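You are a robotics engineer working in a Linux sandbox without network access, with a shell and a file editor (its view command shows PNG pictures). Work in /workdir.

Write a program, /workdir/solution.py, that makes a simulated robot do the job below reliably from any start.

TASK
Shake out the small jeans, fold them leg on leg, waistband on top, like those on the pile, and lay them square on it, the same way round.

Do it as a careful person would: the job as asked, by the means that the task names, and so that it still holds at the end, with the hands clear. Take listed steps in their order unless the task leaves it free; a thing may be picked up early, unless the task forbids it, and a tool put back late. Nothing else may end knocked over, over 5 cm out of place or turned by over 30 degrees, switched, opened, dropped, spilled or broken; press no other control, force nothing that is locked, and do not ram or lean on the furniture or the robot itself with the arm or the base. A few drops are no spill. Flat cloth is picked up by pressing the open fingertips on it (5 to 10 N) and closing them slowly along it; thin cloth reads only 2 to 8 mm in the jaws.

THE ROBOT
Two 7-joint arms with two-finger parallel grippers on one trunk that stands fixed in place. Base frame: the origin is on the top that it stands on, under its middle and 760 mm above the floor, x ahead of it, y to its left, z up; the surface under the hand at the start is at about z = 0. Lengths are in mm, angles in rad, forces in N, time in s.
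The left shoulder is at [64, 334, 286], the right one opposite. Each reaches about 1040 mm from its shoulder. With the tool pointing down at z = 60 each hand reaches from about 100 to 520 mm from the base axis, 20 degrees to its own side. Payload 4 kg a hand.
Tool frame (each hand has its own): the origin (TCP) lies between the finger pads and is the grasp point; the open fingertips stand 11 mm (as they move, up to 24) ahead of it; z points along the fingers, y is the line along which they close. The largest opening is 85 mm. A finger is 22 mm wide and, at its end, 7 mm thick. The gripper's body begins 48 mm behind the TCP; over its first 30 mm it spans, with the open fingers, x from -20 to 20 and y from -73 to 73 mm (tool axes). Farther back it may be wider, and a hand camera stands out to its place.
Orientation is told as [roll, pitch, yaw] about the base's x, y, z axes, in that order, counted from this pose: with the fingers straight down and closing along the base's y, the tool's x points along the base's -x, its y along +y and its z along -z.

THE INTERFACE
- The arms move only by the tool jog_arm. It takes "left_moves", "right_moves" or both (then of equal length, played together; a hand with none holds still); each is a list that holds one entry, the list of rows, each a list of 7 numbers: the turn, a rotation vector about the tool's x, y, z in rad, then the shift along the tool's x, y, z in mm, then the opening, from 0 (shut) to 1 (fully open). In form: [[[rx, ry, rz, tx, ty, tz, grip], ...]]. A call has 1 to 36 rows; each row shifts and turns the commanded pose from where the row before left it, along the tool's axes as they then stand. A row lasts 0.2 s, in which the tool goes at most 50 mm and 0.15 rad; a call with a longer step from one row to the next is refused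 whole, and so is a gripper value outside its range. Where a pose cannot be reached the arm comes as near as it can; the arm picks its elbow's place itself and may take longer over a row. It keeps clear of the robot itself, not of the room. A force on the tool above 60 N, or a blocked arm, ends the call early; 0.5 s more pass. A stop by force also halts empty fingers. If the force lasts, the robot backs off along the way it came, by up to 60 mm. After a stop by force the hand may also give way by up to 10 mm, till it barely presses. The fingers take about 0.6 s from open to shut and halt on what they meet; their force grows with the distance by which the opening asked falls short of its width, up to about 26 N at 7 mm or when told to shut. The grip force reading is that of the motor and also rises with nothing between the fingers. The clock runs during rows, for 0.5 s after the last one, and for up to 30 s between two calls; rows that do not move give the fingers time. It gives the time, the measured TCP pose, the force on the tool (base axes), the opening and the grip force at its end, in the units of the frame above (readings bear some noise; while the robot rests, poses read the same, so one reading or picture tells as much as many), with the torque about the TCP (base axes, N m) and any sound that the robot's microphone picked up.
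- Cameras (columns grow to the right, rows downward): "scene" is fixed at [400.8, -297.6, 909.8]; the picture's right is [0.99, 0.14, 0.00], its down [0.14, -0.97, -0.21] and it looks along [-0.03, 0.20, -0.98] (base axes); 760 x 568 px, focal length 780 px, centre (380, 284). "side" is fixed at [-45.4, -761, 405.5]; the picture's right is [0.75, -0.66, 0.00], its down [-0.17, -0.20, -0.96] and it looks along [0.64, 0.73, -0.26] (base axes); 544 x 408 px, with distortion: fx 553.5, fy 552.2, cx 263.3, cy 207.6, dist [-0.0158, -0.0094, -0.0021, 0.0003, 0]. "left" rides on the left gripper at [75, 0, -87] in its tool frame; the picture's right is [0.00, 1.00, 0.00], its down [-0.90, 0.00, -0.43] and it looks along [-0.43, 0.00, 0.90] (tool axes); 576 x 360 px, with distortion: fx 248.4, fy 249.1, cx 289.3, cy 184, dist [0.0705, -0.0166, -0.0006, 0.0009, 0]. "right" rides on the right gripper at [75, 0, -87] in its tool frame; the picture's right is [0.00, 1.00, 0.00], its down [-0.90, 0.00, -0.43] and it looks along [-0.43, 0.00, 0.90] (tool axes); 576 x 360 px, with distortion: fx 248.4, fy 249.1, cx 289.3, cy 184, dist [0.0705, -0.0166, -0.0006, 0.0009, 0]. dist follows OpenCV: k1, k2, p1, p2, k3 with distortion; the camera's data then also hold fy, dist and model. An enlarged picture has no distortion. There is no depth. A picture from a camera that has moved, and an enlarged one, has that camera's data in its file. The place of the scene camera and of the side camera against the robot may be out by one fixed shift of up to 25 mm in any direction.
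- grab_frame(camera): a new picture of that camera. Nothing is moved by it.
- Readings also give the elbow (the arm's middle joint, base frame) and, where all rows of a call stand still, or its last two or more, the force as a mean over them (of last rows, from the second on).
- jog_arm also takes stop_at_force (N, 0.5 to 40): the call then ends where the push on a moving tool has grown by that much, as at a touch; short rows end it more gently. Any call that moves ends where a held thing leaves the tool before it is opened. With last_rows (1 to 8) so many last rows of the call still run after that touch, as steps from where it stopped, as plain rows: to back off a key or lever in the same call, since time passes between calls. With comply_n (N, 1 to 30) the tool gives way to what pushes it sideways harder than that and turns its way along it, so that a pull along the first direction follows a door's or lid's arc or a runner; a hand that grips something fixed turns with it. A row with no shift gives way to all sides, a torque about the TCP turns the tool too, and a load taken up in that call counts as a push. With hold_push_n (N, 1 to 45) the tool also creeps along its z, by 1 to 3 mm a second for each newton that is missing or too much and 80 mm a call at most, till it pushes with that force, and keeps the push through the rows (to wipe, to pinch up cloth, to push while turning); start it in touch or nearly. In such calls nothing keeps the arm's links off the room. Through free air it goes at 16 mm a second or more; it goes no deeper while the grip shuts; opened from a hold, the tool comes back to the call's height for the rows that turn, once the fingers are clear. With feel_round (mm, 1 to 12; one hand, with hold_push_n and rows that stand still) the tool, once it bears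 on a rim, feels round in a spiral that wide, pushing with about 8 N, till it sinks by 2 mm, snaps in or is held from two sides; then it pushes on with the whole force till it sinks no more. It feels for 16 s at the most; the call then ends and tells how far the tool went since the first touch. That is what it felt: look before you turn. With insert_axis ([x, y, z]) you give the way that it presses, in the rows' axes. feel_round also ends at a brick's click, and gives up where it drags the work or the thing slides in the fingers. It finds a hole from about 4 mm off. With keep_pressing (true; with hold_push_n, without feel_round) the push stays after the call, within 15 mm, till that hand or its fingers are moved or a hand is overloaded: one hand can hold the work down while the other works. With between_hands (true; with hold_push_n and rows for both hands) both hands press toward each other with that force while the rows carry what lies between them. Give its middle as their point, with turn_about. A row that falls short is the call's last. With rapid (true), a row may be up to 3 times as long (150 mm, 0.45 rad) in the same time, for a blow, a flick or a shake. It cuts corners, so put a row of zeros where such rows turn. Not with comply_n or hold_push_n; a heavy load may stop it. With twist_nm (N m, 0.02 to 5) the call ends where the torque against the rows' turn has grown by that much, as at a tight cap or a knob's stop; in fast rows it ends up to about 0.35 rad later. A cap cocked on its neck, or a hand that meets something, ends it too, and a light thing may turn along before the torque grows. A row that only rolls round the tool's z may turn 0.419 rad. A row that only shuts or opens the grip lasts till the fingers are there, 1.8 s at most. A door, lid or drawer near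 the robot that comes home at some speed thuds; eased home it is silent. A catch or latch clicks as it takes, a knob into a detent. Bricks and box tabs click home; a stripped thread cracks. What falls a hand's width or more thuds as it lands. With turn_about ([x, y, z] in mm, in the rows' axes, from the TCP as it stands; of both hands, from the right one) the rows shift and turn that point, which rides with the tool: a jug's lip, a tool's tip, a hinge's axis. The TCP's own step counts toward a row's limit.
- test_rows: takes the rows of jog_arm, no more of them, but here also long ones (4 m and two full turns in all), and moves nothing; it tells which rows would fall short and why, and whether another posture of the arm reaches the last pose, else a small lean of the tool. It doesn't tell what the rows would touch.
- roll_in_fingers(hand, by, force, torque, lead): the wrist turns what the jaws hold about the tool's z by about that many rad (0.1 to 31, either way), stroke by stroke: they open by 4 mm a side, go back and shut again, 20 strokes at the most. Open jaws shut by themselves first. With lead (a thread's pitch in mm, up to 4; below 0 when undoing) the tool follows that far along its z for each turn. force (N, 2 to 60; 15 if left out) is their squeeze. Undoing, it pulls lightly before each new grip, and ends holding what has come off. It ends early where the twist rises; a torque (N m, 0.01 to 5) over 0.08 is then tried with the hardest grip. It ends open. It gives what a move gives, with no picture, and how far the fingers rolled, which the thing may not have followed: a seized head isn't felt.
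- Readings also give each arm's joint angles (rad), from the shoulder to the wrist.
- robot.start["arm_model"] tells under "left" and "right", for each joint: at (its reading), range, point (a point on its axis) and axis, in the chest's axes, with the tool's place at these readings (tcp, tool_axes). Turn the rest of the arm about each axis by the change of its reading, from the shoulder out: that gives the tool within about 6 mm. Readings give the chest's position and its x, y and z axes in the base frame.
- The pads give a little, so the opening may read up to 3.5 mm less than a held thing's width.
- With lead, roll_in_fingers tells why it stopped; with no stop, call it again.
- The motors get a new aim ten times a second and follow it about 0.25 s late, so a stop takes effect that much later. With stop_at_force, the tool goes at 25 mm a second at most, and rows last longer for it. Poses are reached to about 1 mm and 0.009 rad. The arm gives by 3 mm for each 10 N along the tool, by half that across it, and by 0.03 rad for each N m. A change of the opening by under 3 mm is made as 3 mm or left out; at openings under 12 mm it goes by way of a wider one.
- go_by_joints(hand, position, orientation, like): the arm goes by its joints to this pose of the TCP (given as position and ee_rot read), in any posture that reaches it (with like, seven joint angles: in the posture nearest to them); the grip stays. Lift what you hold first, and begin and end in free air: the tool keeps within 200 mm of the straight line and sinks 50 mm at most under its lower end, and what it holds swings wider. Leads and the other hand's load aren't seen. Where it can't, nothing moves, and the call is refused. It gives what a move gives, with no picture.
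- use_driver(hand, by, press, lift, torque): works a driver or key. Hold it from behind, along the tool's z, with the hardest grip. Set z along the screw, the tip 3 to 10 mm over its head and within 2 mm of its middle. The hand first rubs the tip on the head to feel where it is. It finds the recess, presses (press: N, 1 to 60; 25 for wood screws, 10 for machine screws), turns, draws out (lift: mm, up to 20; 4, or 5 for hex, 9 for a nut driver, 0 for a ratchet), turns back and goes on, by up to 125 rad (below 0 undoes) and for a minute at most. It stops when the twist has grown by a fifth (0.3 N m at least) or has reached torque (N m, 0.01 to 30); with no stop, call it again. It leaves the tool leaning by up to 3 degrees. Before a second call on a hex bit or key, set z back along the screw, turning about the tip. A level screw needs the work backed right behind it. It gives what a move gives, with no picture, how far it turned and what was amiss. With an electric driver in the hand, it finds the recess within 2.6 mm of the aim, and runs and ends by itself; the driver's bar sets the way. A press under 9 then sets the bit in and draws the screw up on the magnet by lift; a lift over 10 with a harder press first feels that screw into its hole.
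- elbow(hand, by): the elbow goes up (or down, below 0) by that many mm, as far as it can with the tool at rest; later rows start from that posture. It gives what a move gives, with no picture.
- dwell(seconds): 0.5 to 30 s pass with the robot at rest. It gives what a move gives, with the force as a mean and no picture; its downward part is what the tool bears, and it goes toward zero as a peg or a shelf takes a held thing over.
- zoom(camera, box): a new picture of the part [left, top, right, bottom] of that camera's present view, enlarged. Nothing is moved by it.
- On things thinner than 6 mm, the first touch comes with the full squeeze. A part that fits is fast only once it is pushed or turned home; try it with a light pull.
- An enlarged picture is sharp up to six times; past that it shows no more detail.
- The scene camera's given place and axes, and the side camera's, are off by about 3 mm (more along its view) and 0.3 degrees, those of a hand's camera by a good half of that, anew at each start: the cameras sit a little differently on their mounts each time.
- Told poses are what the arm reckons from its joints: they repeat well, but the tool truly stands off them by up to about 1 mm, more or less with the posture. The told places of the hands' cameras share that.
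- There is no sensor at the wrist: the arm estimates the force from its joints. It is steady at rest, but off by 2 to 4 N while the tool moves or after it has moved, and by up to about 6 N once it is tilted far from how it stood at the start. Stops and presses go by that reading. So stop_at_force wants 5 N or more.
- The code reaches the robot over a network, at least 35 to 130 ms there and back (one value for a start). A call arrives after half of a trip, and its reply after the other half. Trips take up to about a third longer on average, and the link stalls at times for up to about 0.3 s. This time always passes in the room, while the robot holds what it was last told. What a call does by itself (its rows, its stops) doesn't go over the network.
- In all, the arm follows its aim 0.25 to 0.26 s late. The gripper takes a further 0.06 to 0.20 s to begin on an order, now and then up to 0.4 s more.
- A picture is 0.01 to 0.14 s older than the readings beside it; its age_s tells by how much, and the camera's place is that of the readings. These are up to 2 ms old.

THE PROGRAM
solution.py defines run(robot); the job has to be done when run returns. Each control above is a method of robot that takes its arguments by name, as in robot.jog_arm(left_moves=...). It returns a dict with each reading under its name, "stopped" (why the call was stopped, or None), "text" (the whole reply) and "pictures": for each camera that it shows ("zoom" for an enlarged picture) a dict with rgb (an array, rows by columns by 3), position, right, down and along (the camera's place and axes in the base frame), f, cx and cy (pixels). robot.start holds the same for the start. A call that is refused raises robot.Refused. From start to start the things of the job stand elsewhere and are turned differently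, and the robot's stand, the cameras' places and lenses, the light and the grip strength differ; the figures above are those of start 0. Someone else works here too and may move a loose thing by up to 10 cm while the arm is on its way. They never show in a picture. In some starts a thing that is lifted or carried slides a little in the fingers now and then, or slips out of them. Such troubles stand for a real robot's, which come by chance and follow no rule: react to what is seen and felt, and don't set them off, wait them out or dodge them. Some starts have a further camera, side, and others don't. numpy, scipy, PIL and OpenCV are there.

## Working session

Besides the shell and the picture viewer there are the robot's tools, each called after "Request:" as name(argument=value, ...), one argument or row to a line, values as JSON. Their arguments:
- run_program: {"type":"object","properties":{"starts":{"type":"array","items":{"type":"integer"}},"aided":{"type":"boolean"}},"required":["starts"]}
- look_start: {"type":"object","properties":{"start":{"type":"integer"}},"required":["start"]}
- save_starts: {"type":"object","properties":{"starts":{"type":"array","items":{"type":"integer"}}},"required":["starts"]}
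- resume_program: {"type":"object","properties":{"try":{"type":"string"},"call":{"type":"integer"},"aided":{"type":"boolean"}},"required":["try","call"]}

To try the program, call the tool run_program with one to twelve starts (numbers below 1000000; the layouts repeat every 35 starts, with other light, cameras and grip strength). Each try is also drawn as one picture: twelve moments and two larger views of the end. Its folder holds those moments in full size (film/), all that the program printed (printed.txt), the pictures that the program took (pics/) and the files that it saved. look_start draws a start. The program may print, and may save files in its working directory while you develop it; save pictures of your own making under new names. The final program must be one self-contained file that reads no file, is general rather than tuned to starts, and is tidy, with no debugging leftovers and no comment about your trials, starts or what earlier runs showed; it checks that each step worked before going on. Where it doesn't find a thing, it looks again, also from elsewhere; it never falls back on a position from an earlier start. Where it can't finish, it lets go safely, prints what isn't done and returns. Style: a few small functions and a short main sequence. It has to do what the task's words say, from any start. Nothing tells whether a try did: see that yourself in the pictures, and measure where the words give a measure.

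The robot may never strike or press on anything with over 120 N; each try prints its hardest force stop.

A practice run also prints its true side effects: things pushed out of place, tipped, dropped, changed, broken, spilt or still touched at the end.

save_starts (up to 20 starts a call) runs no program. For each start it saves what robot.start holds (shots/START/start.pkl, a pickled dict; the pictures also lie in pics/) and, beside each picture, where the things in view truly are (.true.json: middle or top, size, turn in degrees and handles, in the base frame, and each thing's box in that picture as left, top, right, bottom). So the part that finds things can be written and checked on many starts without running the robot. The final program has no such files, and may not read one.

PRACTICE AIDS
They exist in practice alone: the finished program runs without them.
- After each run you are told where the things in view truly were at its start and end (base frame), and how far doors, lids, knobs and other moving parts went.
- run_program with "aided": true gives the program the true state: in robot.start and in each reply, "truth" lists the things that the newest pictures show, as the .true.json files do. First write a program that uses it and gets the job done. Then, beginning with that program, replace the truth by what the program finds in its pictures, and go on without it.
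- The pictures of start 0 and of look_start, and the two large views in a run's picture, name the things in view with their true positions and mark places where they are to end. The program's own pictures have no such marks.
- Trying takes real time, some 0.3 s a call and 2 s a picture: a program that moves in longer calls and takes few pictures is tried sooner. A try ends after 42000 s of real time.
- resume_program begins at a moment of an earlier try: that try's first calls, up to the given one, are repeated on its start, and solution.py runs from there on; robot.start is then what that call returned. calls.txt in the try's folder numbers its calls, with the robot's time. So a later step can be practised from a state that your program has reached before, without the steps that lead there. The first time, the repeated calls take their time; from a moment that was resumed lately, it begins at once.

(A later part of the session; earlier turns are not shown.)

```bash
cd /workdir; ls; ls src tools; wc -l src/*.py solution.py; cat src/c_task.py
```

```text
pics
runs
shots
solution.py
src
start0
tools
var
viz
src:
a_arms.py
b_vision.py
c_task.py
d_dev.py
e_vary.py

tools:
__pycache__
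build.sh
core.py
core9.py
dev.py
dry.py
dry1.py
ex.py
kin.py
lib.py
mo.py
mock.py
old
ov.py
runmock.py
sheet.py
steps.py
steps8.py
tagged.py
tg.py
   340 src/a_arms.py
   178 src/b_vision.py
   510 src/c_task.py
    93 src/d_dev.py
     9 src/e_vary.py
  1130 solution.py
  2260 total
# ---------------------------------------------------------------- handling cloth

PUSH = 7
LEFT_REACH = -468  # the least y at which the left hand can lay cloth down
WORKING_TIME = 900  # no new attempt is begun after that many seconds
PILE_SIDES = {'right': -Y, 'far': X, 'left': Y, 'near': -X}  # in the pile's own axes
HIP, TAIL = 85, (50, 35, False)
DROP, RISE, YAW, MODE, PARTIAL, AWAY = 0, 25, .45, (8, 0), False, 0


def touch(arms, spots, gap, wishes=None, z=4, slope=0):
    """Presses open fingertips on the cloth. spots: hand -> (place, line of closing)."""
    poses = pinch_poses(spots, z, wishes or {}, slope)
    arms.move(480, True, **{h: [p._replace(at=raised(p.at, z + 100), gap=gap)] for h, p in poses.items()})
    arms.move(240, True, **{h: [Pose(raised(p.at, z + 2 + 11 * np.sin(norm(p.lean))))] for h, p in poses.items()})
    arms.rest(4, spots, hold_push_n=PUSH)


def pinch(arms, edges, gap, inset, one_sided=False, wishes=None, z=4):
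    """Pinches cloth by its edges (hand -> point, way into the cloth). One-sided, the inner finger keeps its place."""
    touch(arms, {h: (at + inset * way, way) for h, (at, way) in edges.items()}, gap, wishes, z)
    gaps = np.r_[np.linspace(gap, 0, int(np.ceil(gap / 7)) + 1)[1:], 0, 0]
    shifts = one_sided * (gap - np.maximum(gaps, 6)) / 2
    arms.play({h: [arms.pose(h)._replace(at=arms.pose(h).at + shift * raised(way), gap=g) for g, shift in zip(gaps, shifts)]
               for h, (_, way) in edges.items()}, hold_push_n=PUSH)


def lift_clear(arms, hands):
    arms.move(300, **{h: [arms.shifted(h, 50 * UP), arms.shifted(h, 110 * UP)._replace(gap=FULL)] for h in hands})


def release(arms, hands):
    arms.play({h: [arms.pose(h)._replace(gap=50)] for h in hands})
    lift_clear(arms, hands)


def stroke_out(arms, ways, gap, length):
    """Lets go of edges that curl up into the jaws: the finger behind stays put, then strokes them out along the ways."""
    arms.play({h: [arms.pose(h)._replace(gap=14)] for h in ways})
    keys = {}
    for hand, way in ways.items():
        line = arms.turn(hand).apply((0, 1, 0))
        aside = raised((gap / 2 - 7) * abs(line[:2] @ way) * way, (gap / 2 + 7) * abs(line[2]))
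        keys[hand] = [arms.shifted(hand, aside)._replace(gap=gap), arms.shifted(hand, aside + raised(length * way))]
    arms.move(70, **keys)
    lift_clear(arms, ways)


def beyond(pile, points):
    """How far points lie outside the pile."""
    return (np.abs((points - pile.centre) @ pile_axes(pile).T) - pile.half).max(-1)


def clear_inset(pile, edges, gap, inset):
    """An inset, no less than the one given, at which the open fingers miss the pile."""
    insets = np.arange(inset, inset + 60, 3)
    clear = np.all([beyond(pile, at + insets[:, None] * way) > gap / 2 + 35 for at, way in edges.values()], 0)
    check(clear.any(), 'the jeans lie against the pile')
    return insets[clear][0]


def take(arms, pile, find, gap, inset, one_sided=False, z=4):
    """Pinches the edges that find() gives and lifts them a little; after a miss, looks again and pinches deeper."""
    for deeper in (0, 8, 16):
        edges = find(arms, pile)
        pinch(arms, edges, gap, clear_inset(pile, edges, gap, inset + deeper), one_sided, z=z)
        if all(map(arms.holds, edges)):
            try:
                return arms.move(240, **{h: [arms.shifted(h, 40 * UP)] for h in edges})
            except Trouble as trouble:
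                print('Pinching again:', trouble)
        release(arms, edges)
    raise Trouble('the fingers do not catch the cloth')


def park(arms):
    for hand in HANDS:
        with suppress(arms.robot.Refused):
            arms.swing(hand, look_pose(hand, np.array([450, 330 * SIDE[hand]])))


def put_down(arms, pile):
    """Trails whatever hangs from the hands along the free part of the table, lets go and takes the hands away."""
    hanging = [h for h in HANDS if arms.holds(h) and arms.pose(h).at[2] > 100]
    start, end = pile.centre[1] - 230, max(pile.centre[1] - 720, -430)
    keys = {h: [look_pose(h, np.array([450, (start + end) / 2 + 520 * SIDE[h]]))] for h in HANDS}
    for hand in hanging:
        x = lane(pile) + (105 * SIDE[hand] if len(hanging) == 2 else 30)
        height = max(arms.pose(hand).at[2], 300)
        keys[hand] = [Pose((x, start, height), None, UPRIGHT), Pose((x, start - 130, height * .8)), Pose((x, end, 50))]
    with suppress(Trouble, arms.robot.Refused):
        if hanging:
            arms.move(260, **keys)
    with suppress(Trouble, arms.robot.Refused):
        arms.play({h: [arms.pose(h)._replace(gap=FULL)] * 2 for h in HANDS})
        low = {h: [arms.shifted(h, 130 * UP)] for h in HANDS if arms.pose(h).at[2] < 200}
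        if low:
            arms.move(240, **low)
    park(arms)


# ---------------------------------------------------------------- looking

def above(pile):
    """The spot from which the left hand sees the pile best."""
    return np.maximum(pile.centre + 50 * X, (340, -np.inf))


def find_pile(arms, spots):
    """Looks for the pile from the given spots in turn, then closely from above it."""
    for spot in spots:
        picture, = arms.look(left=np.array(spot))
        pile = pile_in(picture)
        if pile:
            picture, = arms.look(360, left=above(pile))
            pile = pile_in(picture)
        if pile:
            turned = stitching(picture, pile, 1) > 2 * max(stitching(picture, pile, -1), .04)
            return pile._replace(along=-pile.along) if turned else pile
    raise Trouble('the pile is not in sight')


def follow_pile(arms, pile):
    """The pile as it stands now."""
    seen = pile_in(arms.look(360, left=above(pile))[0]) or pile
    return seen._replace(along=seen.along * np.sign(seen.along @ pile.along))


def lane(pile):
    """The x of the line beside the pile along which the jeans are laid out."""
    return min(pile.centre[0] + 125, 400)


def scan(arms, pile, z=6, x=None):
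    """The jeans as both hands see them along the lane, or along another x."""
    x, y = (x or lane(pile)) + 35, pile.centre[1]
    return jeans_in(arms.look(left=np.array([x, y - 250]), right=np.array([x, y - 740])), pile, z)


def find_loose_end(arms, pile):
    tip, way = loose_end(scan(arms, pile, 15, max(scan(arms, pile)[:, 0].mean(), 350)))
    arms.look(left=np.array([450, max(tip[1], 0) + 330]))
    return {'right': (tip + 25 * way, left_of(unit(outward('right', tip))))}


def find_tail(arms, pile, spot):
    end, way = leg_end(jeans_in(arms.look(left=spot), pile), Y)
    check(end[1] > arms.pose('right').at[1] + 120, 'no leg trails on the table')
    return {'left': (end, -way)}


def find_waist(arms, pile):
    points = scan(arms, pile)
    normal, near, far = waist_edge(points, Y)
    check(220 < distance(near, far) < 278 and straight(points, near, far), 'the waistband does not lie open')
    inward = 38 * toward(near, far)
    return {'right': (near + inward, -normal), 'left': (far - inward, -normal)}


def find_hems(arms, pile):
    points = scan(arms, pile)
    depth = points[:, 1].max() - points[:, 1]
    band = points[(depth > 150) & (depth < 230), 0]
    check(len(band) and np.ptp(band) > 170, 'the legs do not lie side by side')
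    side = np.sign(points[:, 0] - (band.min() + band.max()) / 2)
    ends = {h: leg_end(points[(side == SIDE[h]) & (depth < 300)], Y) for h in HANDS}
    check(abs(ends['left'][0] - ends['right'][0])[1] < 120, 'the legs do not lie side by side')
    return {h: (end, -way) for h, (end, way) in ends.items()}


def lies_flat(points):
    """Whether a patch has the length and, all along, the width of jeans that lie open, waist toward the pile."""
    normal, near, far = waist_edge(points, Y)
    depth = ((near + far) / 2 - points) @ normal
    least = {30: 243, 100: 278, 160: 284, 380: 267, 460: 244, 540: 220, 620: 160}
    widths = np.array([(np.abs(depth - station - .5) < 10).sum() * CELL ** 2 / 20 for station in least])
    log('   flat', depth.max(), distance(near, far), widths, np.degrees(heading(normal)))
    return (672 < depth.max() < 745 and 244 < distance(near, far) < 280 and straight(points, near, far)
            and all(widths > list(least.values())))


def find_fold(arms, pile):
    """For each hand, a point on the outer seam of the far leg and its match on the near leg."""
    points = scan(arms, pile)
    check(lies_flat(points), 'the jeans do not lie flat')
    normal, near, far = waist_edge(points, Y)
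    middle, across = (near + far) / 2, left_of(-normal)
    goal, start = middle - HIP * normal + spans(points, middle, -normal, [HIP]).T * across
    near_hem, far_hem = (points[np.argmax(points @ (side * across - normal))] for side in (-1, 1))
    hem = far_hem + 25 * toward(far_hem, start)
    return {'left': (start, goal), 'right': (hem, goal + distance(start, hem) * toward(goal, near_hem))}


def find_strip(arms, pile):
    """The middles of the waistband and of the hems, once the jeans are folded leg on leg."""
    points = scan(arms, pile, 10)
    waist, hem = (leg_end(points, way)[0] for way in (Y, -Y))
    check(665 < distance(waist, hem) < 760, 'the legs do not lie on each other')
    edges = spans(points, waist, toward(waist, hem), np.arange(20, 660, 20))
    log('   strip', np.ptp(edges), distance(waist, hem), edges[::3].T)
    check(np.ptp(edges) < 212, 'the legs do not lie on each other')
    return waist, hem


def overhang(arms, pile, side):
    """Looks down one side of the pile: the point where cloth sticks out most, by how much, and the picture."""
    way = side @ pile_axes(pile)
    spot = pile.centre + (side * pile.half + (60 * abs(side[1]), 0)) @ pile_axes(pile)
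    picture, = arms.look(400, left=np.maximum(spot, (220, -np.inf)))
    found = patches([picture], PILE_TOP + 25)
    check(found, 'the pile is not in sight')
    points = min(found, key=lambda patch: distance(patch.mean(0), pile.centre))
    out = (points - pile.centre) @ way - abs(side @ pile.half)
    log('   overhang', side, out.max())
    return points[out > out.max() - 6].mean(0), out.max(), picture


# ---------------------------------------------------------------- the steps

def past_shoulder(y, z):
    """The least x at which the right hand gets past its own shoulder."""
    x0, y0, _ = SHOULDER['right']
    return x0 + np.sqrt(max(min(z / 2, 310) ** 2 - (y - y0) ** 2, 0))


def shake(arms):
    """Jerks both hands to and fro."""
    rest = {h: arms.pose(h) for h in HANDS}
    rows = [rest]
    for offset in [(0, -135, 0), (0, 0, 0)] * MODE[0]:
        row = {h: pose._replace(at=pose.at + offset) for h, pose in rest.items()}
        for hand, other in (HANDS[::-1], HANDS) * any(offset):
            row[hand] = eased(hand, row[hand], posture(other, *row[other][:3])[0])
        for hand, last in rows[-1].items():
            step = row[hand].lean - last.lean
            row[hand] = row[hand]._replace(lean=last.lean + step * min(1, .42 / norm(step)[0]))
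        rows.append(row)
    arms.play({h: [row[h] for row in rows[1:]] for h in HANDS}, rapid=True)


def flick(arms):
    """Snaps the cloth up and down from the wrists."""
    rows = {}
    for hand in HANDS:
        rest = arms.pose(hand)
        lean = rest.lean * (1 + .22 / norm(rest.lean))
        rise = TOOL * (tool_axes(rest.yaw, lean)[1] - tool_axes(rest.yaw, rest.lean)[1])
        rows[hand] = [rest._replace(at=rest.at + rise, lean=lean), rest] * MODE[1]
    arms.play(rows, rapid=True)


def shake_and_lay(arms, pile, half, length, start):
    """Shakes the jeans, which hang that long, with the hands side by side; lays them along the lane from y = start on.

    A dip onto the table stops their swinging. High up, the hands tip about the edge that they hold.
    """
    def along_lane(hand, y, z, tip):
        yaw = np.pi * np.round(arms.pose(hand).yaw / np.pi)
        at = np.array([max(lane(pile), past_shoulder(y, z) + half) + half * SIDE[hand], y, z])
        if hand == 'right':
            return Pose(at, yaw, 1.1 * tip * Y - .35 * (1 - tip) * (z > 100) * X)
        return Pose(at - DROP * tip * UP, yaw + YAW * tip, 1.6 * tip * unit(YAW - np.pi / 2))

    def through(speed, *places):
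        arms.move(speed, **{h: [along_lane(h, *place) for place in places] for h in HANDS})

    check(all(map(arms.holds, HANDS)), 'the jeans slipped from a hand')
    beside, end = pile.centre[1] - 105, max(start - length - 15, LEFT_REACH)
    top = length + PILE_TOP * (start > beside)
    arms.move(350, **{h: [arms.shifted(h, 100 * UP * (arms.pose(h).at[2] < 200)), along_lane(h, beside, length + 95, 1),
                          along_lane(h, max(start, beside), length + 95, 1)] for h in HANDS})
    if MODE[0]: shake(arms)
    if MODE[1]: flick(arms)
    through(220, (start - AWAY, top - 90, 1))
    arms.rest(3)
    through(120, (start, top + RISE, 1))
    extra(arms, 'swing', 'left')
    bend, last = np.array([start - 165, top - 75, .6]), np.array([end + 60, max(length - start + end + 70, 60), 0])
    for path in ([(start - 70, top - 5, .87), bend, (bend + last) / 2 * (1, 1, .5)], [last, (end, 12, 0)]):
        through(220, *path)
        arms.raise_elbow('right')
        if PARTIAL: return extra(arms, 'laid', 'scene', 'left')


def open_waist(arms, pile):
    """Trails the jeans from one end, takes the leg that hung lowest as well, and lays them out by these two."""
    take(arms, pile, find_loose_end, 60, 0, z=8)
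    y = min(-420, pile.centre[1] - 560)
    spot = np.array([480, y + 300])
    for height in (1065, 765):
        top = np.array([410, y + 480, height])
        way = outward('right', top)
        arms.move(400, right=[arms.shifted('right', 160 * UP * (height > 1000)), Pose(top, way, 1.9 * unit(way))],
                  left=[Pose(), look_pose('left', np.array([450, 400]))])
        arms.rest(3, ['right'])
        arms.move(200, right=[Pose(top - (0, 130, 50)), Pose(top - (0, 480, 210), 0., 1.42 * unit(-.7))],
                  left=[Pose(), look_pose('left', spot)])
        with suppress(Trouble):
            take(arms, pile, partial(find_tail, spot=spot), *TAIL)
        if arms.holds('left') or not arms.holds('right'):
            break
    arms.move(350, right=[Pose((540, y + 190, 770), 0., 1.3 * X)], left=[arms.shifted('left', raised(60 * Y, 170))])
    shake_and_lay(arms, pile, 130, 640 + 15 * TAIL[2], pile.centre[1] - 160)
    release(arms, HANDS)


def lay_by_hems(arms, pile):
    """Lays the jeans out with the waistband beside the pile. One hand draws them on where two cannot reach."""
    take(arms, pile, find_hems, 44, 9, one_sided=True)
    short = max(LEFT_REACH + 830 - pile.centre[1], 0)
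    shake_and_lay(arms, pile, 75 if short > 30 else 105, 690, pile.centre[1] - 125 + short)
    stroke_out(arms, {h: -Y for h in HANDS}, 40, 30)
    if short > 30:
        touch(arms, {'right': (astride(scan(arms, pile), np.array([lane(pile), LEFT_REACH + 18])), X)}, FULL)
        now = arms.pose('right')
        steps = np.linspace(0, short, int(short / 20) + 2)[1:]
        arms.play({'right': [now._replace(at=now.at - (0, y, 0)) for y in steps]}, hold_push_n=10)
        lift_clear(arms, ['right'])


def shake_out(arms, pile):
    """Shakes the jeans by the waistband, which untwists the legs, then by the hems, until they lie flat."""
    for _ in range(3):
        take(arms, pile, find_waist, 50, 23)
        shake_and_lay(arms, pile, distance(*(arms.pose(h).at for h in HANDS)) / 2 - 2, 660, pile.centre[1] - 135)
        release(arms, HANDS)
        lay_by_hems(arms, pile)
        if lies_flat(scan(arms, pile)):
            return
        print('Shaking again: the jeans do not lie flat')
        cap(arms)
    raise Trouble('the jeans do not come to lie flat')


def fold_legs(arms, pile):
    """Turns the far leg over onto the near one."""
    ends = {}

    def edges(*_):
        ends.update(find_fold(arms, pile))
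        return {h: (start, toward(start, goal)) for h, (start, goal) in ends.items()}

    take(arms, pile, edges, 44, 9, one_sided=True)
    keys = {}
    for hand, (edge, goal) in ends.items():
        way, start = toward(edge, goal), arms.pose(hand).at[:2]
        end = goal - ((start - edge) @ way - {'left': 12, 'right': 4}[hand]) * way
        reach = distance(start, goal) / 2
        keys[hand] = [Pose(raised(start + .7 * reach * way, .8 * reach - 10)),
                      Pose(raised(end - .7 * reach * way, .8 * reach + 5), None, UPRIGHT), Pose(raised(end, 18))]
    arms.move(160, **keys)
    stroke_out(arms, {h: toward(*ends[h]) for h in HANDS}, 40, 28)


def lift_strip(arms, pile):
    """Takes the folded jeans by both ends, through all layers.

    Tells their length, the way from hems to waistband, how far from its end each hand holds them, and how it pinched.
    """
    lean = -np.clip((distance(pile.centre, SHOULDER['right'][:2]) - 580) / 330, 0, .7) * X
    for hem_inset in (32, 55, 72):
        waist, hem = find_strip(arms, pile)
        way = toward(hem, waist)
        inset = {'left': clear_inset(pile, {'left': (waist, -way)}, 80, 52), 'right': hem_inset}
        pinch(arms, {'left': (waist - inset['left'] * way, -way), 'right': (hem + hem_inset * way, way)}, 80, 0, True,
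              {'right': lean}, 8)
        pinched = {h: arms.pose(h) for h in HANDS}
        if all(map(arms.holds, HANDS)):
            arms.move(240, **{h: [arms.shifted(h, raised(-SIDE[h] * 150 * way, 200))] for h in HANDS})
            if not left_behind(arms.picture('right'), hem, way) and arms.now['left_grip_width'] > 5.8:
                return distance(waist, hem), way, {h: inset[h] + 40 for h in HANDS}, pinched
            arms.move(200, **{h: [pose._replace(at=pose.at + 15 * UP)] for h, pose in pinched.items()})
        print('Pinching again: the fingers have not caught all layers')
        stroke_out(arms, {h: SIDE[h] * way for h in HANDS}, 45, 60)
    raise Trouble('the fingers do not catch both legs')


def on_pile(pile, x, y, z):
    return raised(pile.centre + (x, y) @ pile_axes(pile), PILE_TOP + z)


def stack(arms, pile, length, way, held, pinched):
    """Lowers the middle of the strip onto the pile, then folds the hems in and the waistband over them."""
    def hanging(hand, reach, drop=0):
        """Where a hand holds its half of the strip over the pile, reach away from the strip's middle."""
        return on_pile(pile, 12 + SIDE[hand] * reach, -2 - sway[hand], height[hand] - drop)

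    slack = {'left': 375 - held['left'], 'right': length - 385 - held['right']}
    reach = {h: 48 * np.arcsinh(slack[h] / 48) for h in HANDS}
    height = {h: np.hypot(slack[h], 48) - 48 for h in HANDS}
    turn = wrap(heading(pile.along) - heading(way))
    lean = {h: norm(pinched[h].lean) * unit(heading(pinched[h].lean) + turn) for h in HANDS}
    middle, sway = sum(arms.pose(h).at[:2] for h in HANDS) / 2, dict.fromkeys(HANDS, 0)
    arms.move(240, **{h: [Pose(raised(middle + SIDE[h] * reach[h] * way, height[h] + 115)),
                          Pose(raised((middle + pile.centre) / 2 + SIDE[h] * reach[h] * unit(heading(way) + turn / 2),
                                      height[h] + 115), pinched[h].yaw + turn / 2),
                          Pose(hanging(h, reach[h], -37), pinched[h].yaw + turn, lean[h])] for h in HANDS})
    sway = {h: 40 * (arms.pose(h).lean - lean[h]) @ left_of(pile.along) for h in HANDS}
    arms.play({h: [arms.pose(h)._replace(at=hanging(h, reach[h], -37))] * 5 for h in HANDS})
    extra(arms, 'U', 'left')
    arms.move(120, left=[Pose(hanging('left', reach['left'])), Pose(hanging('left', 185, 75))],
              right=[Pose(hanging('right', reach['right'])), Pose(hanging('right', reach['right'], 65))])
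    arms.move(140, right=[Pose(on_pile(pile, length - 656 - held['right'], -2, 26))])
    stroke_out(arms, {'right': pile.along}, 40, 80)
    arms.move(400, right=[look_pose('right', pile.centre + 60 * X - 290 * Y)])
    extra(arms, 'hems', 'right')
    arms.move(140, left=[Pose(on_pile(pile, 100, -7, height['left'] - 50)), Pose(on_pile(pile, held['left'] - 129, -10, 38))])
    extra(arms, 'held', 'right')
    stroke_out(arms, {'left': -pile.along}, 60, 78)


def iron(arms, pile, x):
    """Pins the top layer down at x with one finger, while the other strokes it toward the waistband."""
    touch(arms, {'left': (on_pile(pile, x, -5, 0)[:2], -pile.along)}, 8, z=PILE_TOP + 18, slope=.17)
    pinned, line = arms.pose('left'), arms.turn('left').apply((0, 1, 0))
    line *= np.sign(line[2])
    arms.play({'left': [pinned._replace(at=pinned.at + (gap - 8) / 2 * line, gap=gap) for gap in np.linspace(15, FULL, 8)]})
    lift_clear(arms, ['left'])


def press(arms, pile, x):
    """Presses the top layer down across the pile at x."""
    touch(arms, {'left': (on_pile(pile, x, -5, 0)[:2], left_of(pile.along))}, 70, z=PILE_TOP + 30)
    lift_clear(arms, ['left'])


def nudge(arms, pile, side, tip, out, to=0):
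    """Pushes cloth that sticks out at tip back over one side of the pile, with the flanks of the open fingers."""
    way = side @ pile_axes(pile)
    aside = np.clip((tip - pile.centre) @ left_of(way), *np.array([-1, 1]) * (abs(side[::-1] @ pile.half) - 58))
    edge = pile.centre + (abs(side @ pile.half) + 11) * way + aside * left_of(way)
    pose = pinch_poses({'left': (edge + (out + 16) * way, left_of(way))}, PILE_TOP, {'left': -.1 * way})['left']
    check(norm(pose.lean) < .45, 'the hand does not reach that side of the pile')
    arms.move(480, True, left=[pose._replace(at=raised(pose.at, PILE_TOP + 110), gap=FULL)])
    arms.move(240, True, left=[Pose(raised(pose.at, PILE_TOP + 8))])
    arms.move(50, True, left=[Pose(raised(edge + to * way, PILE_TOP + 8))])
    extra(arms, 'nudged', 'right', 'side')
    arms.move(240, left=[arms.shifted('left', raised(25 * way)), arms.shifted('left', raised(25 * way, 110))])


def tidy(arms, pile):
    """Strokes the waistband flat and pushes in what sticks out, until the jeans lie smooth and square."""
    for x in (10, -35):
        iron(arms, pile, x)
        extra(arms, 'ironed', 'right')
    press(arms, pile, -105)
    extra(arms, 'pressed', 'right')
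    for _ in range(3):
        seen = {name: overhang(arms, pile, side) for name, side in PILE_SIDES.items()}
        worst = max(seen, key=lambda name: seen[name][1])
        tip, out, _ = seen[worst]
        check(out < 50, 'the jeans hang over the pile')
        if out > 14:
            nudge(arms, pile, PILE_SIDES[worst], tip, out)
        elif rumpled(seen['right'][2], pile) > .5:
            iron(arms, pile, -20)
        else:
            return
    raise Trouble('the jeans do not lie smooth and square')


def loosen(arms, pile):
    """Lifts the jeans by their top layer, off the pile if they lie there, and trails them out so that they fall open."""
    for gap in (35, 50, 70):
        try:
            points = scan(arms, pile)
            check(len(points) * CELL ** 2 > 30000, 'the jeans lie on the pile')
            end, way = leg_end(points, Y)
            spot, z = end - clear_inset(pile, {'left': (end, -way)}, gap, 40) * way + 25 * left_of(way), 8
            arms.look(right=np.array([450, min(spot[1] - 450, -330)]))
        except Trouble:
            spot, way, z = on_pile(pile, gap - 85, 0, 0)[:2], pile.along, PILE_TOP + 22
        with suppress(Trouble):
            pinch(arms, {'left': (spot, way)}, gap, 0, z=z)
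            check(arms.holds('left'), 'the fingers do not catch the cloth')
            arms.move(300, left=[arms.shifted('left', 150 * UP), Pose((430, pile.centre[1] - 150, 850), 0.)],
                      right=[look_pose('right', np.array([450, pile.centre[1] - 740]))])
            return put_down(arms, pile)
        put_down(arms, pile)


def fold_and_stack(arms, pile):
    open_waist(arms, pile)
    shake_out(arms, pile)
    fold_legs(arms, pile)
    pile = follow_pile(arms, pile)
    stack(arms, pile, *lift_strip(arms, pile))
    tidy(arms, pile)


def run(robot):
    arms = Arms(robot)
    try:
        park(arms)
        pile = find_pile(arms, [(450, 330), (500, 80), (450, 550)])
        check(abs(pile.along[1]) < .5, 'both hands cannot reach a free stretch of table beside the pile')
    except (Trouble, robot.Refused) as trouble:
        return print('Not done, the jeans are not folded:', trouble)
    for attempt in range(8):
        try:
            if attempt:
                loosen(arms, pile)
            fold_and_stack(arms, pile)
            return print('Done: the jeans lie folded on the pile.')
        except (Trouble, robot.Refused) as trouble:
            print('This attempt failed:', trouble)
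            put_down(arms, pile)
        if arms.now['time_s'] > WORKING_TIME:
            break
    print('Not done: the jeans do not lie neatly folded on the pile.')
```

```bash
cd /workdir; cat src/a_arms.py; cat src/d_dev.py; cat src/e_vary.py
```

```text
"""Shakes out a pair of jeans, folds them leg on leg and stacks them on the pile."""
import re
from collections import namedtuple
from contextlib import suppress
from functools import partial

import cv2
import numpy as np
from scipy.optimize import minimize
from scipy.spatial.transform import Rotation

HANDS = ('left', 'right')
SIDE = {'left': 1, 'right': -1}
SHOULDER = {h: np.array([60., 330 * SIDE[h], 286]) for h in HANDS}
UPPER_ARM, FOREARM, TOOL = 421., 314., 330.
ELBOW_ROOM = {'left': 185, 'right': 70}  # how far an elbow may swing out behind its shoulder
POSTS = np.array([[0, 0, 45, 2000], [60, 330, 52, 330], [60, -330, 52, 330]])  # x, y, radius, height
RADII = np.array([25, 38, 38, 48, 30, 50, 48, 45, 45, 50, 50])  # balls along an arm, from the fingers on
DOWN = np.diag([-1., 1, -1])
UP = np.array([0, 0, 1.])
X, Y = np.eye(2)
UPRIGHT = np.zeros(2)
FULL = 85.
LEANS = np.array([(x, y) for x in np.arange(-10, 11) for y in np.arange(-10, 11) if np.hypot(x, y) < 10.5]) * .2

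# A pose of a hand. at: the point between the fingertips; yaw: heading of its camera side; lean: level
# vector toward which the fingers are tipped, by its length in rad; gap: opening. None is "as before".
Pose = namedtuple('Pose', 'at yaw lean gap', defaults=(None,) * 4)


class Trouble(Exception):
    """A step did not work."""


def check(condition, trouble):
    if not condition:
        raise Trouble(trouble)


# ---------------------------------------------------------------- geometry

def unit(angle):
    return np.stack([np.cos(angle), np.sin(angle)], -1)


def heading(v):
    return np.arctan2(v[..., 1], v[..., 0])


def wrap(angle):
    return (angle + np.pi) % (2 * np.pi) - np.pi


def norm(v):
    return np.linalg.norm(v, axis=-1, keepdims=True) + 1e-9


def distance(a, b):
    return np.linalg.norm(a - b, axis=-1)


def toward(a, b):
    return (b - a) / norm(b - a)


def dot(a, b):
    return (a * b).sum(-1, keepdims=True)


def left_of(v):
    return np.stack([-v[..., 1], v[..., 0]], -1)


def raised(xy, z=0.):
    xy = np.asarray(xy, float)
    return np.concatenate([xy, np.broadcast_to(z, xy[..., :1].shape)], -1)


def tool_axes(yaw, lean):
    """The tool's x and z axes."""
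    tilt = norm(lean)
    way, ahead = raised(lean / tilt), raised(unit(yaw))
    x = ahead + dot(ahead, way) * ((np.cos(tilt) - 1) * way + np.sin(tilt) * UP)
    return x, np.sin(tilt) * way - np.cos(tilt) * UP


def rotation(yaw, lean):
    x, z = tool_axes(yaw, lean)
    return Rotation.from_matrix(np.stack([x, np.cross(z, x), z], -1))


def outward(hand, at):
    return heading(at[..., :2] - SHOULDER[hand][:2])


# ---------------------------------------------------------------- arm model

def tip_reach(gap):
    """How far the fingertips stand ahead of the TCP."""
    return 11 + 57 * (np.sqrt(1 - (gap / 114 - .1045) ** 2) - .7675)


def tcp(pose):
    return pose.at - tip_reach(pose.gap) * tool_axes(pose.yaw, pose.lean)[1]


def posture(hand, at, yaw, lean):
    """Balls that stand for the arm, and the summed squares of how far (mm) it is past its limits."""
    x, z = tool_axes(yaw, lean)
    y = np.cross(z, x)
    wrist = at - TOOL * z
    far = norm(wrist - SHOULDER[hand])
    way = (wrist - SHOULDER[hand]) / far
    side = np.cross(UP, way)
    off_axis = norm(side) * far
    side = side / norm(side)
    along = np.clip((far ** 2 + UPPER_ARM ** 2 - FOREARM ** 2) / (2 * far), -UPPER_ARM, UPPER_ARM)
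    elbow = SHOULDER[hand] + along * way + np.sqrt(UPPER_ARM ** 2 - along ** 2) * np.cross(way, side)
    fore = (wrist - elbow) / norm(wrist - elbow)
    hinge = np.cross(fore, z)
    bend = np.arctan2(norm(hinge), dot(fore, z))
    roll = np.arctan2(norm(np.cross(side, hinge)), dot(side, hinge))
    spin = np.arctan2(norm(np.cross(y, hinge)), -dot(y, hinge))
    balls = np.stack([at - 30 * z, at - 85 * z + 35 * y, at - 85 * z - 35 * y, at - 170 * z, at - 108 * z + 75 * x,
                      at - 230 * z + 20 * x, wrist, wrist - 105 * fore, wrist - 210 * fore, elbow,
                      (elbow + SHOULDER[hand]) / 2], -2)
    aside = distance(balls[..., :8, None, :2], POSTS[:, :2])
    above = np.maximum(balls[..., :8, None, 2] - POSTS[:, 3], 0)
    into_posts = RADII[:8, None] + POSTS[:, 2] + 28 - np.hypot(aside, above)
    behind = dot(elbow - SHOULDER[hand], np.cross(UP, side))
    excess = np.concatenate([
        far - 700, 275 - far, 130 - off_axis, -wrist[..., :1], behind - ELBOW_ROOM[hand], 300 * (bend - 1.85),
        300 * (.4 - bend), 300 * (roll - 2.1), 300 * (spin - 2.5), RADII[1:] + 8 - balls[..., 1:, 2],
        into_posts.max(-1)], -1)
    return balls, (np.maximum(excess, 0) ** 2).sum(-1)


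def crowding(one, other):
    """The same measure for two arms that come too near each other."""
    gaps = distance(one[..., :, None, :], other[..., None, :, :]) - RADII[:, None] - RADII
    return (np.maximum(25 - gaps, 0) ** 2).sum((-1, -2))


def cheapest_chain(costs, first):
    """One of LEANS for each row of costs, so that costs and changes of lean are least in all."""
    change = 1500 * ((LEANS[:, None] - LEANS) ** 2).sum(-1)
    totals = [1500 * ((LEANS - first) ** 2).sum(-1) + costs[0]]
    for cost in costs[1:]:
        totals.append((totals[-1] + change).min(1) + cost)
    chain = [totals[-1].argmin()]
    for total in totals[-2::-1]:
        chain.append((total + change[chain[-1]]).argmin())
    return LEANS[chain[::-1]]


def settle_leans(at, yaw, wish, first, exact):
    """Leans along both hands' paths: smooth, near those wished, reachable and clear of each other."""
    probes = np.concatenate([np.zeros((1, 4)), 1e-5 * np.eye(4)]).reshape(5, 2, 1, 2)
    weight = np.full(wish.shape, 120.)
    weight[exact, -1] = 2e4

    def strain(lean):
        arms = [posture(h, at[i], yaw[i], lean[..., i, :, :]) for i, h in enumerate(HANDS)]
        return arms[0][1] + arms[1][1] + crowding(arms[0][0], arms[1][0])

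    def cost(flat):
        lean = flat.reshape(wish.shape)
        bad = strain(lean + probes)
        steps = np.diff(lean, axis=1, prepend=first[:, None])
        slope = (bad[1:] - bad[0]).reshape(2, 2, -1).transpose(0, 2, 1) / 1e-5
        slope += 2 * weight * (lean - wish) - 2 * 1500 * np.diff(steps, axis=1, append=0)
        return bad[0].sum() + (weight * (lean - wish) ** 2).sum() + 1500 * (steps ** 2).sum(), slope.ravel()

    def refined(guess):
        fit = minimize(cost, guess.ravel(), jac=True, method='L-BFGS-B', options={'maxiter': 70, 'ftol': 1e-5})
        lean = fit.x.reshape(wish.shape)
        lean[exact, -1] = wish[exact, -1]
        return lean, np.sqrt(strain(lean).max())

    best = refined(wish + (first - wish[:, 0])[:, None] * np.linspace(1, 0, wish.shape[1] + 1)[1:, None])
    if best[1] < 12:
        return best
    guess = best[0].copy()
    for i in (0, 1, 0):
        other = posture(HANDS[1 - i], at[1 - i], yaw[1 - i], guess[1 - i])[0]
        balls, bad = posture(HANDS[i], at[i][:, None], yaw[i][:, None] + 0 * LEANS[:, 0], LEANS)
        off = (weight[i][:, None] * (LEANS - wish[i][:, None]) ** 2).sum(-1)
        guess[i] = cheapest_chain(bad + crowding(balls, other[:, None]) + off, first[i])
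    return min(best, refined(guess), key=lambda found: found[1])


def pinch_poses(spots, z, wishes, slope=0):
    """Easiest poses at height z. spots: hand -> (place, line of closing), a line that rises by slope."""
    tilt, side = (grid.reshape(-1, 1) for grid in np.meshgrid(np.radians(np.arange(-48., 61, 3)), (1, -1)))
    poses, balls, cost = {}, [], 0
    for hand, (xy, across) in spots.items():
        ahead = side * left_of(across)
        twist, lean = wrap(heading(ahead) - outward(hand, xy)), tilt * ahead + slope * across
        yaw = outward(hand, xy) + twist
        arm, bad = posture(hand, np.array([[raised(xy, z)], [raised(xy, z + 100)]]), yaw, lean)
        cost = np.add.outer(cost, bad.sum(0) + 60 * distance(lean, wishes.get(hand, UPRIGHT)) ** 2 + 20 * twist ** 2)
        poses[hand] = [Pose(xy, *pair) for pair in zip(yaw, lean)]
        balls.append(arm[0])
    if len(spots) == 2:
        cost = cost + 2 * crowding(balls[0][:, None], balls[1])
    return {hand: poses[hand][n] for hand, n in zip(spots, np.unravel_index(cost.argmin(), cost.shape))}


def eased(hand, pose, other=np.inf):
    """The pose with the least change of lean that brings it within easy reach and clear of the other arm's balls."""
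    leans = pose.lean + LEANS / 2
    balls, cost = posture(hand, pose.at, np.full(len(leans), pose.yaw), leans)
    cost += 400 * distance(leans, pose.lean) ** 2 + crowding(balls, other + 0 * balls[0])
    return pose._replace(lean=leans[cost.argmin()])


def look_pose(hand, xy, z=450):
    """A pose whose camera looks down on xy."""
    return eased(hand, Pose(raised(xy - 56 * X, z), 0., .18 * X, FULL))


# ---------------------------------------------------------------- motion

class Arms:
    """Moves the hands and keeps the latest readings."""

    def __init__(self, robot):
        self.robot, self.now = robot, robot.start
        self.gap = {h: FULL for h in HANDS}

    def turn(self, hand):
        return Rotation.from_matrix(Rotation.from_euler('xyz', self.now[hand + '_ee_rot']).as_matrix() @ DOWN)

    def pose(self, hand):
        x, _, z = self.turn(hand).as_matrix().T
        at = self.now[hand + '_position'] + tip_reach(self.gap[hand]) * z
        lean = z[:2] / norm(z[:2]) * np.arccos(np.clip(-z[2], -1, 1))
        yaw = heading(Rotation.from_rotvec(raised(left_of(lean))).apply(x))
        return Pose(at, outward(hand, at) + wrap(yaw - outward(hand, at)), lean, self.gap[hand])

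    def shifted(self, hand, by):
        return Pose(self.pose(hand).at + by)

    def holds(self, hand):
        return self.gap[hand] == 0 and self.now[hand + '_grip_width'] > 1

    def picture(self, hand):
        return self.robot.grab_frame(camera=hand)['pictures'][hand]

    def rows(self, hand, path):
        at, turn, rows = self.now[hand + '_position'], self.turn(hand), []
        for pose in path:
            then = rotation(pose.yaw, pose.lean)
            rows.append([*(turn.inv() * then).as_rotvec().tolist(), *turn.inv().apply(tcp(pose) - at).tolist(),
                         float(pose.gap / FULL)])
            at, turn = tcp(pose), then
        return [rows]

    def play(self, paths, **options):
        """Runs paths (hand: list of poses, one a row). Goes on where only a fold has slipped from a grip."""
        holding = [h for h in HANDS if self.holds(h)]
        for _ in range(8):
            self.now = self.robot.jog_arm(**{h + '_moves': self.rows(h, paths[h][:36]) for h in paths}, **options)
            stop = self.now['stopped']
            slip = re.search(r'row (\d+).*left the tool', stop or '')
            done = max(int(slip[1]) - 2, 0) if slip else 36
            self.gap.update({h: paths[h][:max(done, 1)][-1].gap for h in paths})
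            check(slip or not stop, stop)
            check(all(self.holds(h) or self.gap[h] for h in holding), 'the jeans slipped from a hand')
            if not slip and 'hold_push_n' not in options:
                short = max(distance(self.pose(h).at, paths[h][:36][-1].at) for h in paths)
                check(short < 35, 'a hand did not get to its place')
            paths = {h: path[done:] for h, path in paths.items()}
            if not any(paths.values()):
                return
        raise Trouble('the jeans keep slipping')

    def rest(self, rows, hands=HANDS, **options):
        self.play({h: [self.pose(h)] * rows for h in hands}, **options)

    def plan(self, exact, keys):
        """Close-set poses of both hands through their key poses, as rows of seven numbers."""
        lines = [[np.hstack(self.pose(h))] for h in HANDS]
        for n in range(max(map(len, keys.values()))):
            for hand, line in zip(HANDS, lines):
                key = (keys.get(hand, [])[n:] or [Pose()])[0]
                line.append(np.hstack([old if new is None else new for old, new in zip(np.split(line[-1], [3, 4, 6]), key)]))
        lines = np.array(lines)
        steps = np.diff(lines, axis=1)
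        counts = np.ceil(np.maximum(norm(steps[..., :3]) / 60, norm(steps[..., 3:6]) / .25).max(0)[:, 0]).astype(int)
        fine = np.concatenate([lines[:, n, None] + steps[:, n, None] * np.arange(1, c + 1)[:, None] / c
                               for n, c in enumerate(counts)], 1)
        exact = np.array([exact or h not in keys for h in HANDS])
        fine[..., 4:6], self.strain = settle_leans(fine[..., :3], fine[..., 3], fine[..., 4:6], lines[:, 0, 4:6], exact)
        check(self.strain < 50, 'there is no clear way for the arms')
        return np.concatenate([lines[:, :1], fine], 1)

    def move(self, speed=220, exact=False, **keys):
        """Moves the hands through their key poses at up to speed mm/s; exact keeps the last lean as given."""
        fine = self.plan(exact, keys)
        steps = np.diff(fine, axis=1)
        turns = np.array([(r[:-1].inv() * r[1:]).magnitude() for r in (rotation(f[:, 3], f[:, 4:6]) for f in fine)])
        shifts = norm(steps[..., :3])[..., 0] + 24 * turns
        rows = np.max([shifts / (speed / 5), turns / max(.13, speed / 1750), np.abs(steps[..., 6]) / 25], (0, 1))
        clock = np.r_[0, np.cumsum(rows + 1e-6)]
        ticks = np.linspace(0, clock[-1], int(np.ceil(clock[-1])) + 1)[1:]
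        paths = {}
        for hand, line in zip(HANDS, fine):
            if hand in keys or np.abs(line - line[0]).max() > .06:
                table = np.stack([np.interp(ticks, clock, column) for column in line.T], 1)
                paths[hand] = [Pose(r[:3], r[3], r[4:6], r[6]) for r in table]
        self.play(paths, rapid=True)

    def raise_elbow(self, hand):
        """Brings an elbow that has drifted sideways back to the top, where the arm model has it."""
        top, elbow = posture(hand, *self.pose(hand)[:3])[0][9], self.now[hand + '_elbow']
        if distance(top, elbow) > 80:
            with suppress(self.robot.Refused):
                self.now = self.robot.elbow(hand=hand, by=float(max(top[2] - elbow[2], 0) + 20))

    def swing(self, hand, pose):
        """Goes to a pose by the joints, into the posture that the arm model expects."""
        pose = pose._replace(gap=self.gap[hand])
        way = outward(hand, posture(hand, *pose[:3])[0][6])
        euler = Rotation.from_matrix(rotation(pose.yaw, pose.lean).as_matrix() @ DOWN).as_euler('xyz')
        like = SIDE[hand] * np.array([-way, 0, 0, 0, 0, 0, way - pose.yaw]) + [0, 0, 0, 1.6, 0, 1.2, 0]
        self.now = self.robot.go_by_joints(hand=hand, position=tcp(pose).tolist(), orientation=euler.tolist(),
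                                           like=like.tolist())

    def look(self, z=450, **spots):
        """Pictures taken from above the given spots."""
        for hand, xy in spots.items():
            pose = look_pose(hand, xy, z)
            try:
                if distance(self.pose(hand).at, pose.at) > 10:
                    self.swing(hand, pose)
            except self.robot.Refused:
                self.move(400, True, **{h: [look_pose(h, spots[h], z)] for h in spots})
        return [self.picture(h) for h in spots]



# ---------------------------------------------------------------- development shim
import sys, os, time, traceback
LOG = None
def log(*a):
    s = ' '.join(str(np.round(x, 1).tolist() if isinstance(x, (np.ndarray, float)) else x) for x in a).replace(', ', ',')
    if LOG: LOG(s)
    else: open('log.txt', 'a').write(s + '\n')
_print = print
def print(*a):
    _print(*a); log('>>>', *a)
def variant(name):
    for i in range(1000):
        try: os.mkdir(f'/workdir/var/{name}_{i}'); return i
        except FileExistsError: pass
class TimeUp(BaseException): pass
SKIP = {'play', '<listcomp>', '<dictcomp>', '<genexpr>', '<lambda>', 'call', 'run', 'real_run', 'fold_and_stack', 'wrapped', 'picture', 'look', 'edges', '<module>', 'extra', 'take', 'through'}
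def where():
    f, names = sys._getframe(1), []
    while f:
        if f.f_globals is globals() and f.f_code.co_name not in SKIP: names.append(f.f_code.co_name)
        f = f.f_back
    return '.'.join(names[::-1])
class Spy:
    def __init__(s, robot):
        s.r = robot; s.start = robot.start; s.Refused = robot.Refused; s.n = 0; s.t0 = time.time(); s.arms = None
    def __getattr__(s, name):
        def call(tag=None, **kw):
            try: r = getattr(s.r, name)(**kw)
            except s.Refused as e: log('REFUSED', name, where(), str(e)[:200]); raise
            s.n += 1
            if name in ('grab_frame', 'zoom'):
                log(f"#{s.n} pic {kw['camera'] if name != 'zoom' else 'zoom'} {tag or where()}")
                for t in r.get('truth') or []:
                    if 'blue' in t['name'] and t != getattr(s, 'last', None):
                        s.last = t; log('    T', str({k: v for k, v in t.items() if k not in ('name', 'box')}).replace('.0,', ',').replace('.0]', ']'))
                return r
            a = s.arms; old, a.now = a.now, r
            log(f"#{s.n} [{r['time_s']:.1f}/{time.time()-s.t0:.0f}] {where()} s{getattr(a,'strain',0):.0f}", *[f"{h[0]}:{np.round(a.pose(h).at).astype(int).tolist()} w{r[h+'_grip_width']} F{np.round(r[h+'_wrist_force']).astype(int).tolist()} L{np.round(np.degrees(a.pose(h).lean)).astype(int).tolist()} Y{np.degrees(a.pose(h).yaw):.0f} E{np.round(r[h+'_elbow']).astype(int).tolist()} q{np.round(r[h+'_joint angles'],1).tolist()}" for h in HANDS], (r['stopped'] or '')[:90], *[f'!!{k}:{v}' for k, v in r.items() if 'reach' in k or 'sound' in k or 'hear' in k])
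            a.now, a.strain = old, 0
            return r
        return call
def extra(arms, tag, *cams):
    for c in cams:
        if c in arms.robot.start['pictures']: arms.robot.grab_frame(tag=tag, camera=c)
def watch(name, before=(), after=(), show=False):
    f = globals()[name]
    def wrapped(*a, **k):
        if before: extra(a[0], 'pre ' + where() + '.' + name, *before)
        out = f(*a, **k)
        if show: log('   =', name, re.sub(r'array|np.float64|\s+', '', re.sub(r'(\.\d\d)\d+', r'\1', repr(out))))
        if after: extra(a[0], 'post ' + where() + '.' + name, *after)
        return out
    globals()[name] = wrapped
for n in 'pile_in loose_end find_tail find_waist find_hems find_fold find_strip left_behind rumpled'.split(): watch(n, show=True)
watch('stroke_out', before=('scene', 'side'))
watch('put_down', before=('scene', 'side'))
_init = Arms.__init__
def init(self, robot): _init(self, robot); robot.arms = self
Arms.__init__ = init
_attempt = fold_and_stack
def cap(arms, more=3600):
    if time.time() - arms.robot.t0 > REAL_CAP + more: raise TimeUp
def fold_and_stack(arms, pile):
    cap(arms, 0)
    return _attempt(arms, pile)
_tidy = tidy
def tidy(arms, pile):
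    overhang(arms, pile, PILE_SIDES['right'])
    try: _tidy(arms, pile); print('TIDY OK')
    except Trouble as t: print('TIDY', t)
    extra(arms, 'final', 'scene', 'side', 'right')
    _loosen(arms, pile); scan(arms, pile); log('pile now', follow_pile(arms, pile))
    raise TimeUp
_loosen = loosen
def loosen(arms, pile):
    cap(arms, 5400)
    _loosen(arms, pile)
_lay = shake_and_lay; done_lays = set()
def shake_and_lay(arms, pile, half, length, start):
    lay = {660: 2, 690: 3}.get(length, 1)
    base = dict(DROP=0, RISE=25, YAW=.45, MODE=(8, 0), PARTIAL=False, AWAY=0)
    todo = SAMPLES[lay] if lay not in done_lays else SAMPLES[lay][-1:]; done_lays.add(lay)
    for k, d in enumerate(todo):
        globals().update(base); globals().update(d, PARTIAL=k < len(todo) - 1); log('sample', lay, d)
        _lay(arms, pile, half, length, start)
real_run = run
def run(robot):
    v = variant(BATCH) % 12; log('variant', v, vary(v))
    try: real_run(Spy(robot))
    except TimeUp: print('time up')
    except Exception: print(traceback.format_exc()[-900:])

BATCH, REAL_CAP = 'b17', 2600
def vary(v):
    S, F = (4, 0), (0, 8)
    two = [dict(MODE=F, DROP=22, RISE=55), dict(MODE=S), dict(MODE=S, DROP=22), dict(MODE=S, DROP=45, RISE=55), dict(MODE=S, DROP=22, RISE=55, YAW=.15)]
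    k = (0, 2, 0, 3, 4)[v % 5]; two = two[k:] + two[:k]
    three = [dict(MODE=F, DROP=20, RISE=40), dict(MODE=S), dict(MODE=S, DROP=20, RISE=40, AWAY=80)]; three = three[v % 3:] + three[:v % 3]
    d = dict(TAIL=((50, 35, False), (44, 12, True))[v % 2], HIP=(85, 125)[v // 2 % 2])
    globals().update(d, SAMPLES={1: [dict(MODE=(6, 5))], 2: two + [dict(MODE=(4, 5), DROP=22, RISE=55)], 3: three + [dict(MODE=(3, 5), DROP=20, RISE=40)]}); return d
```

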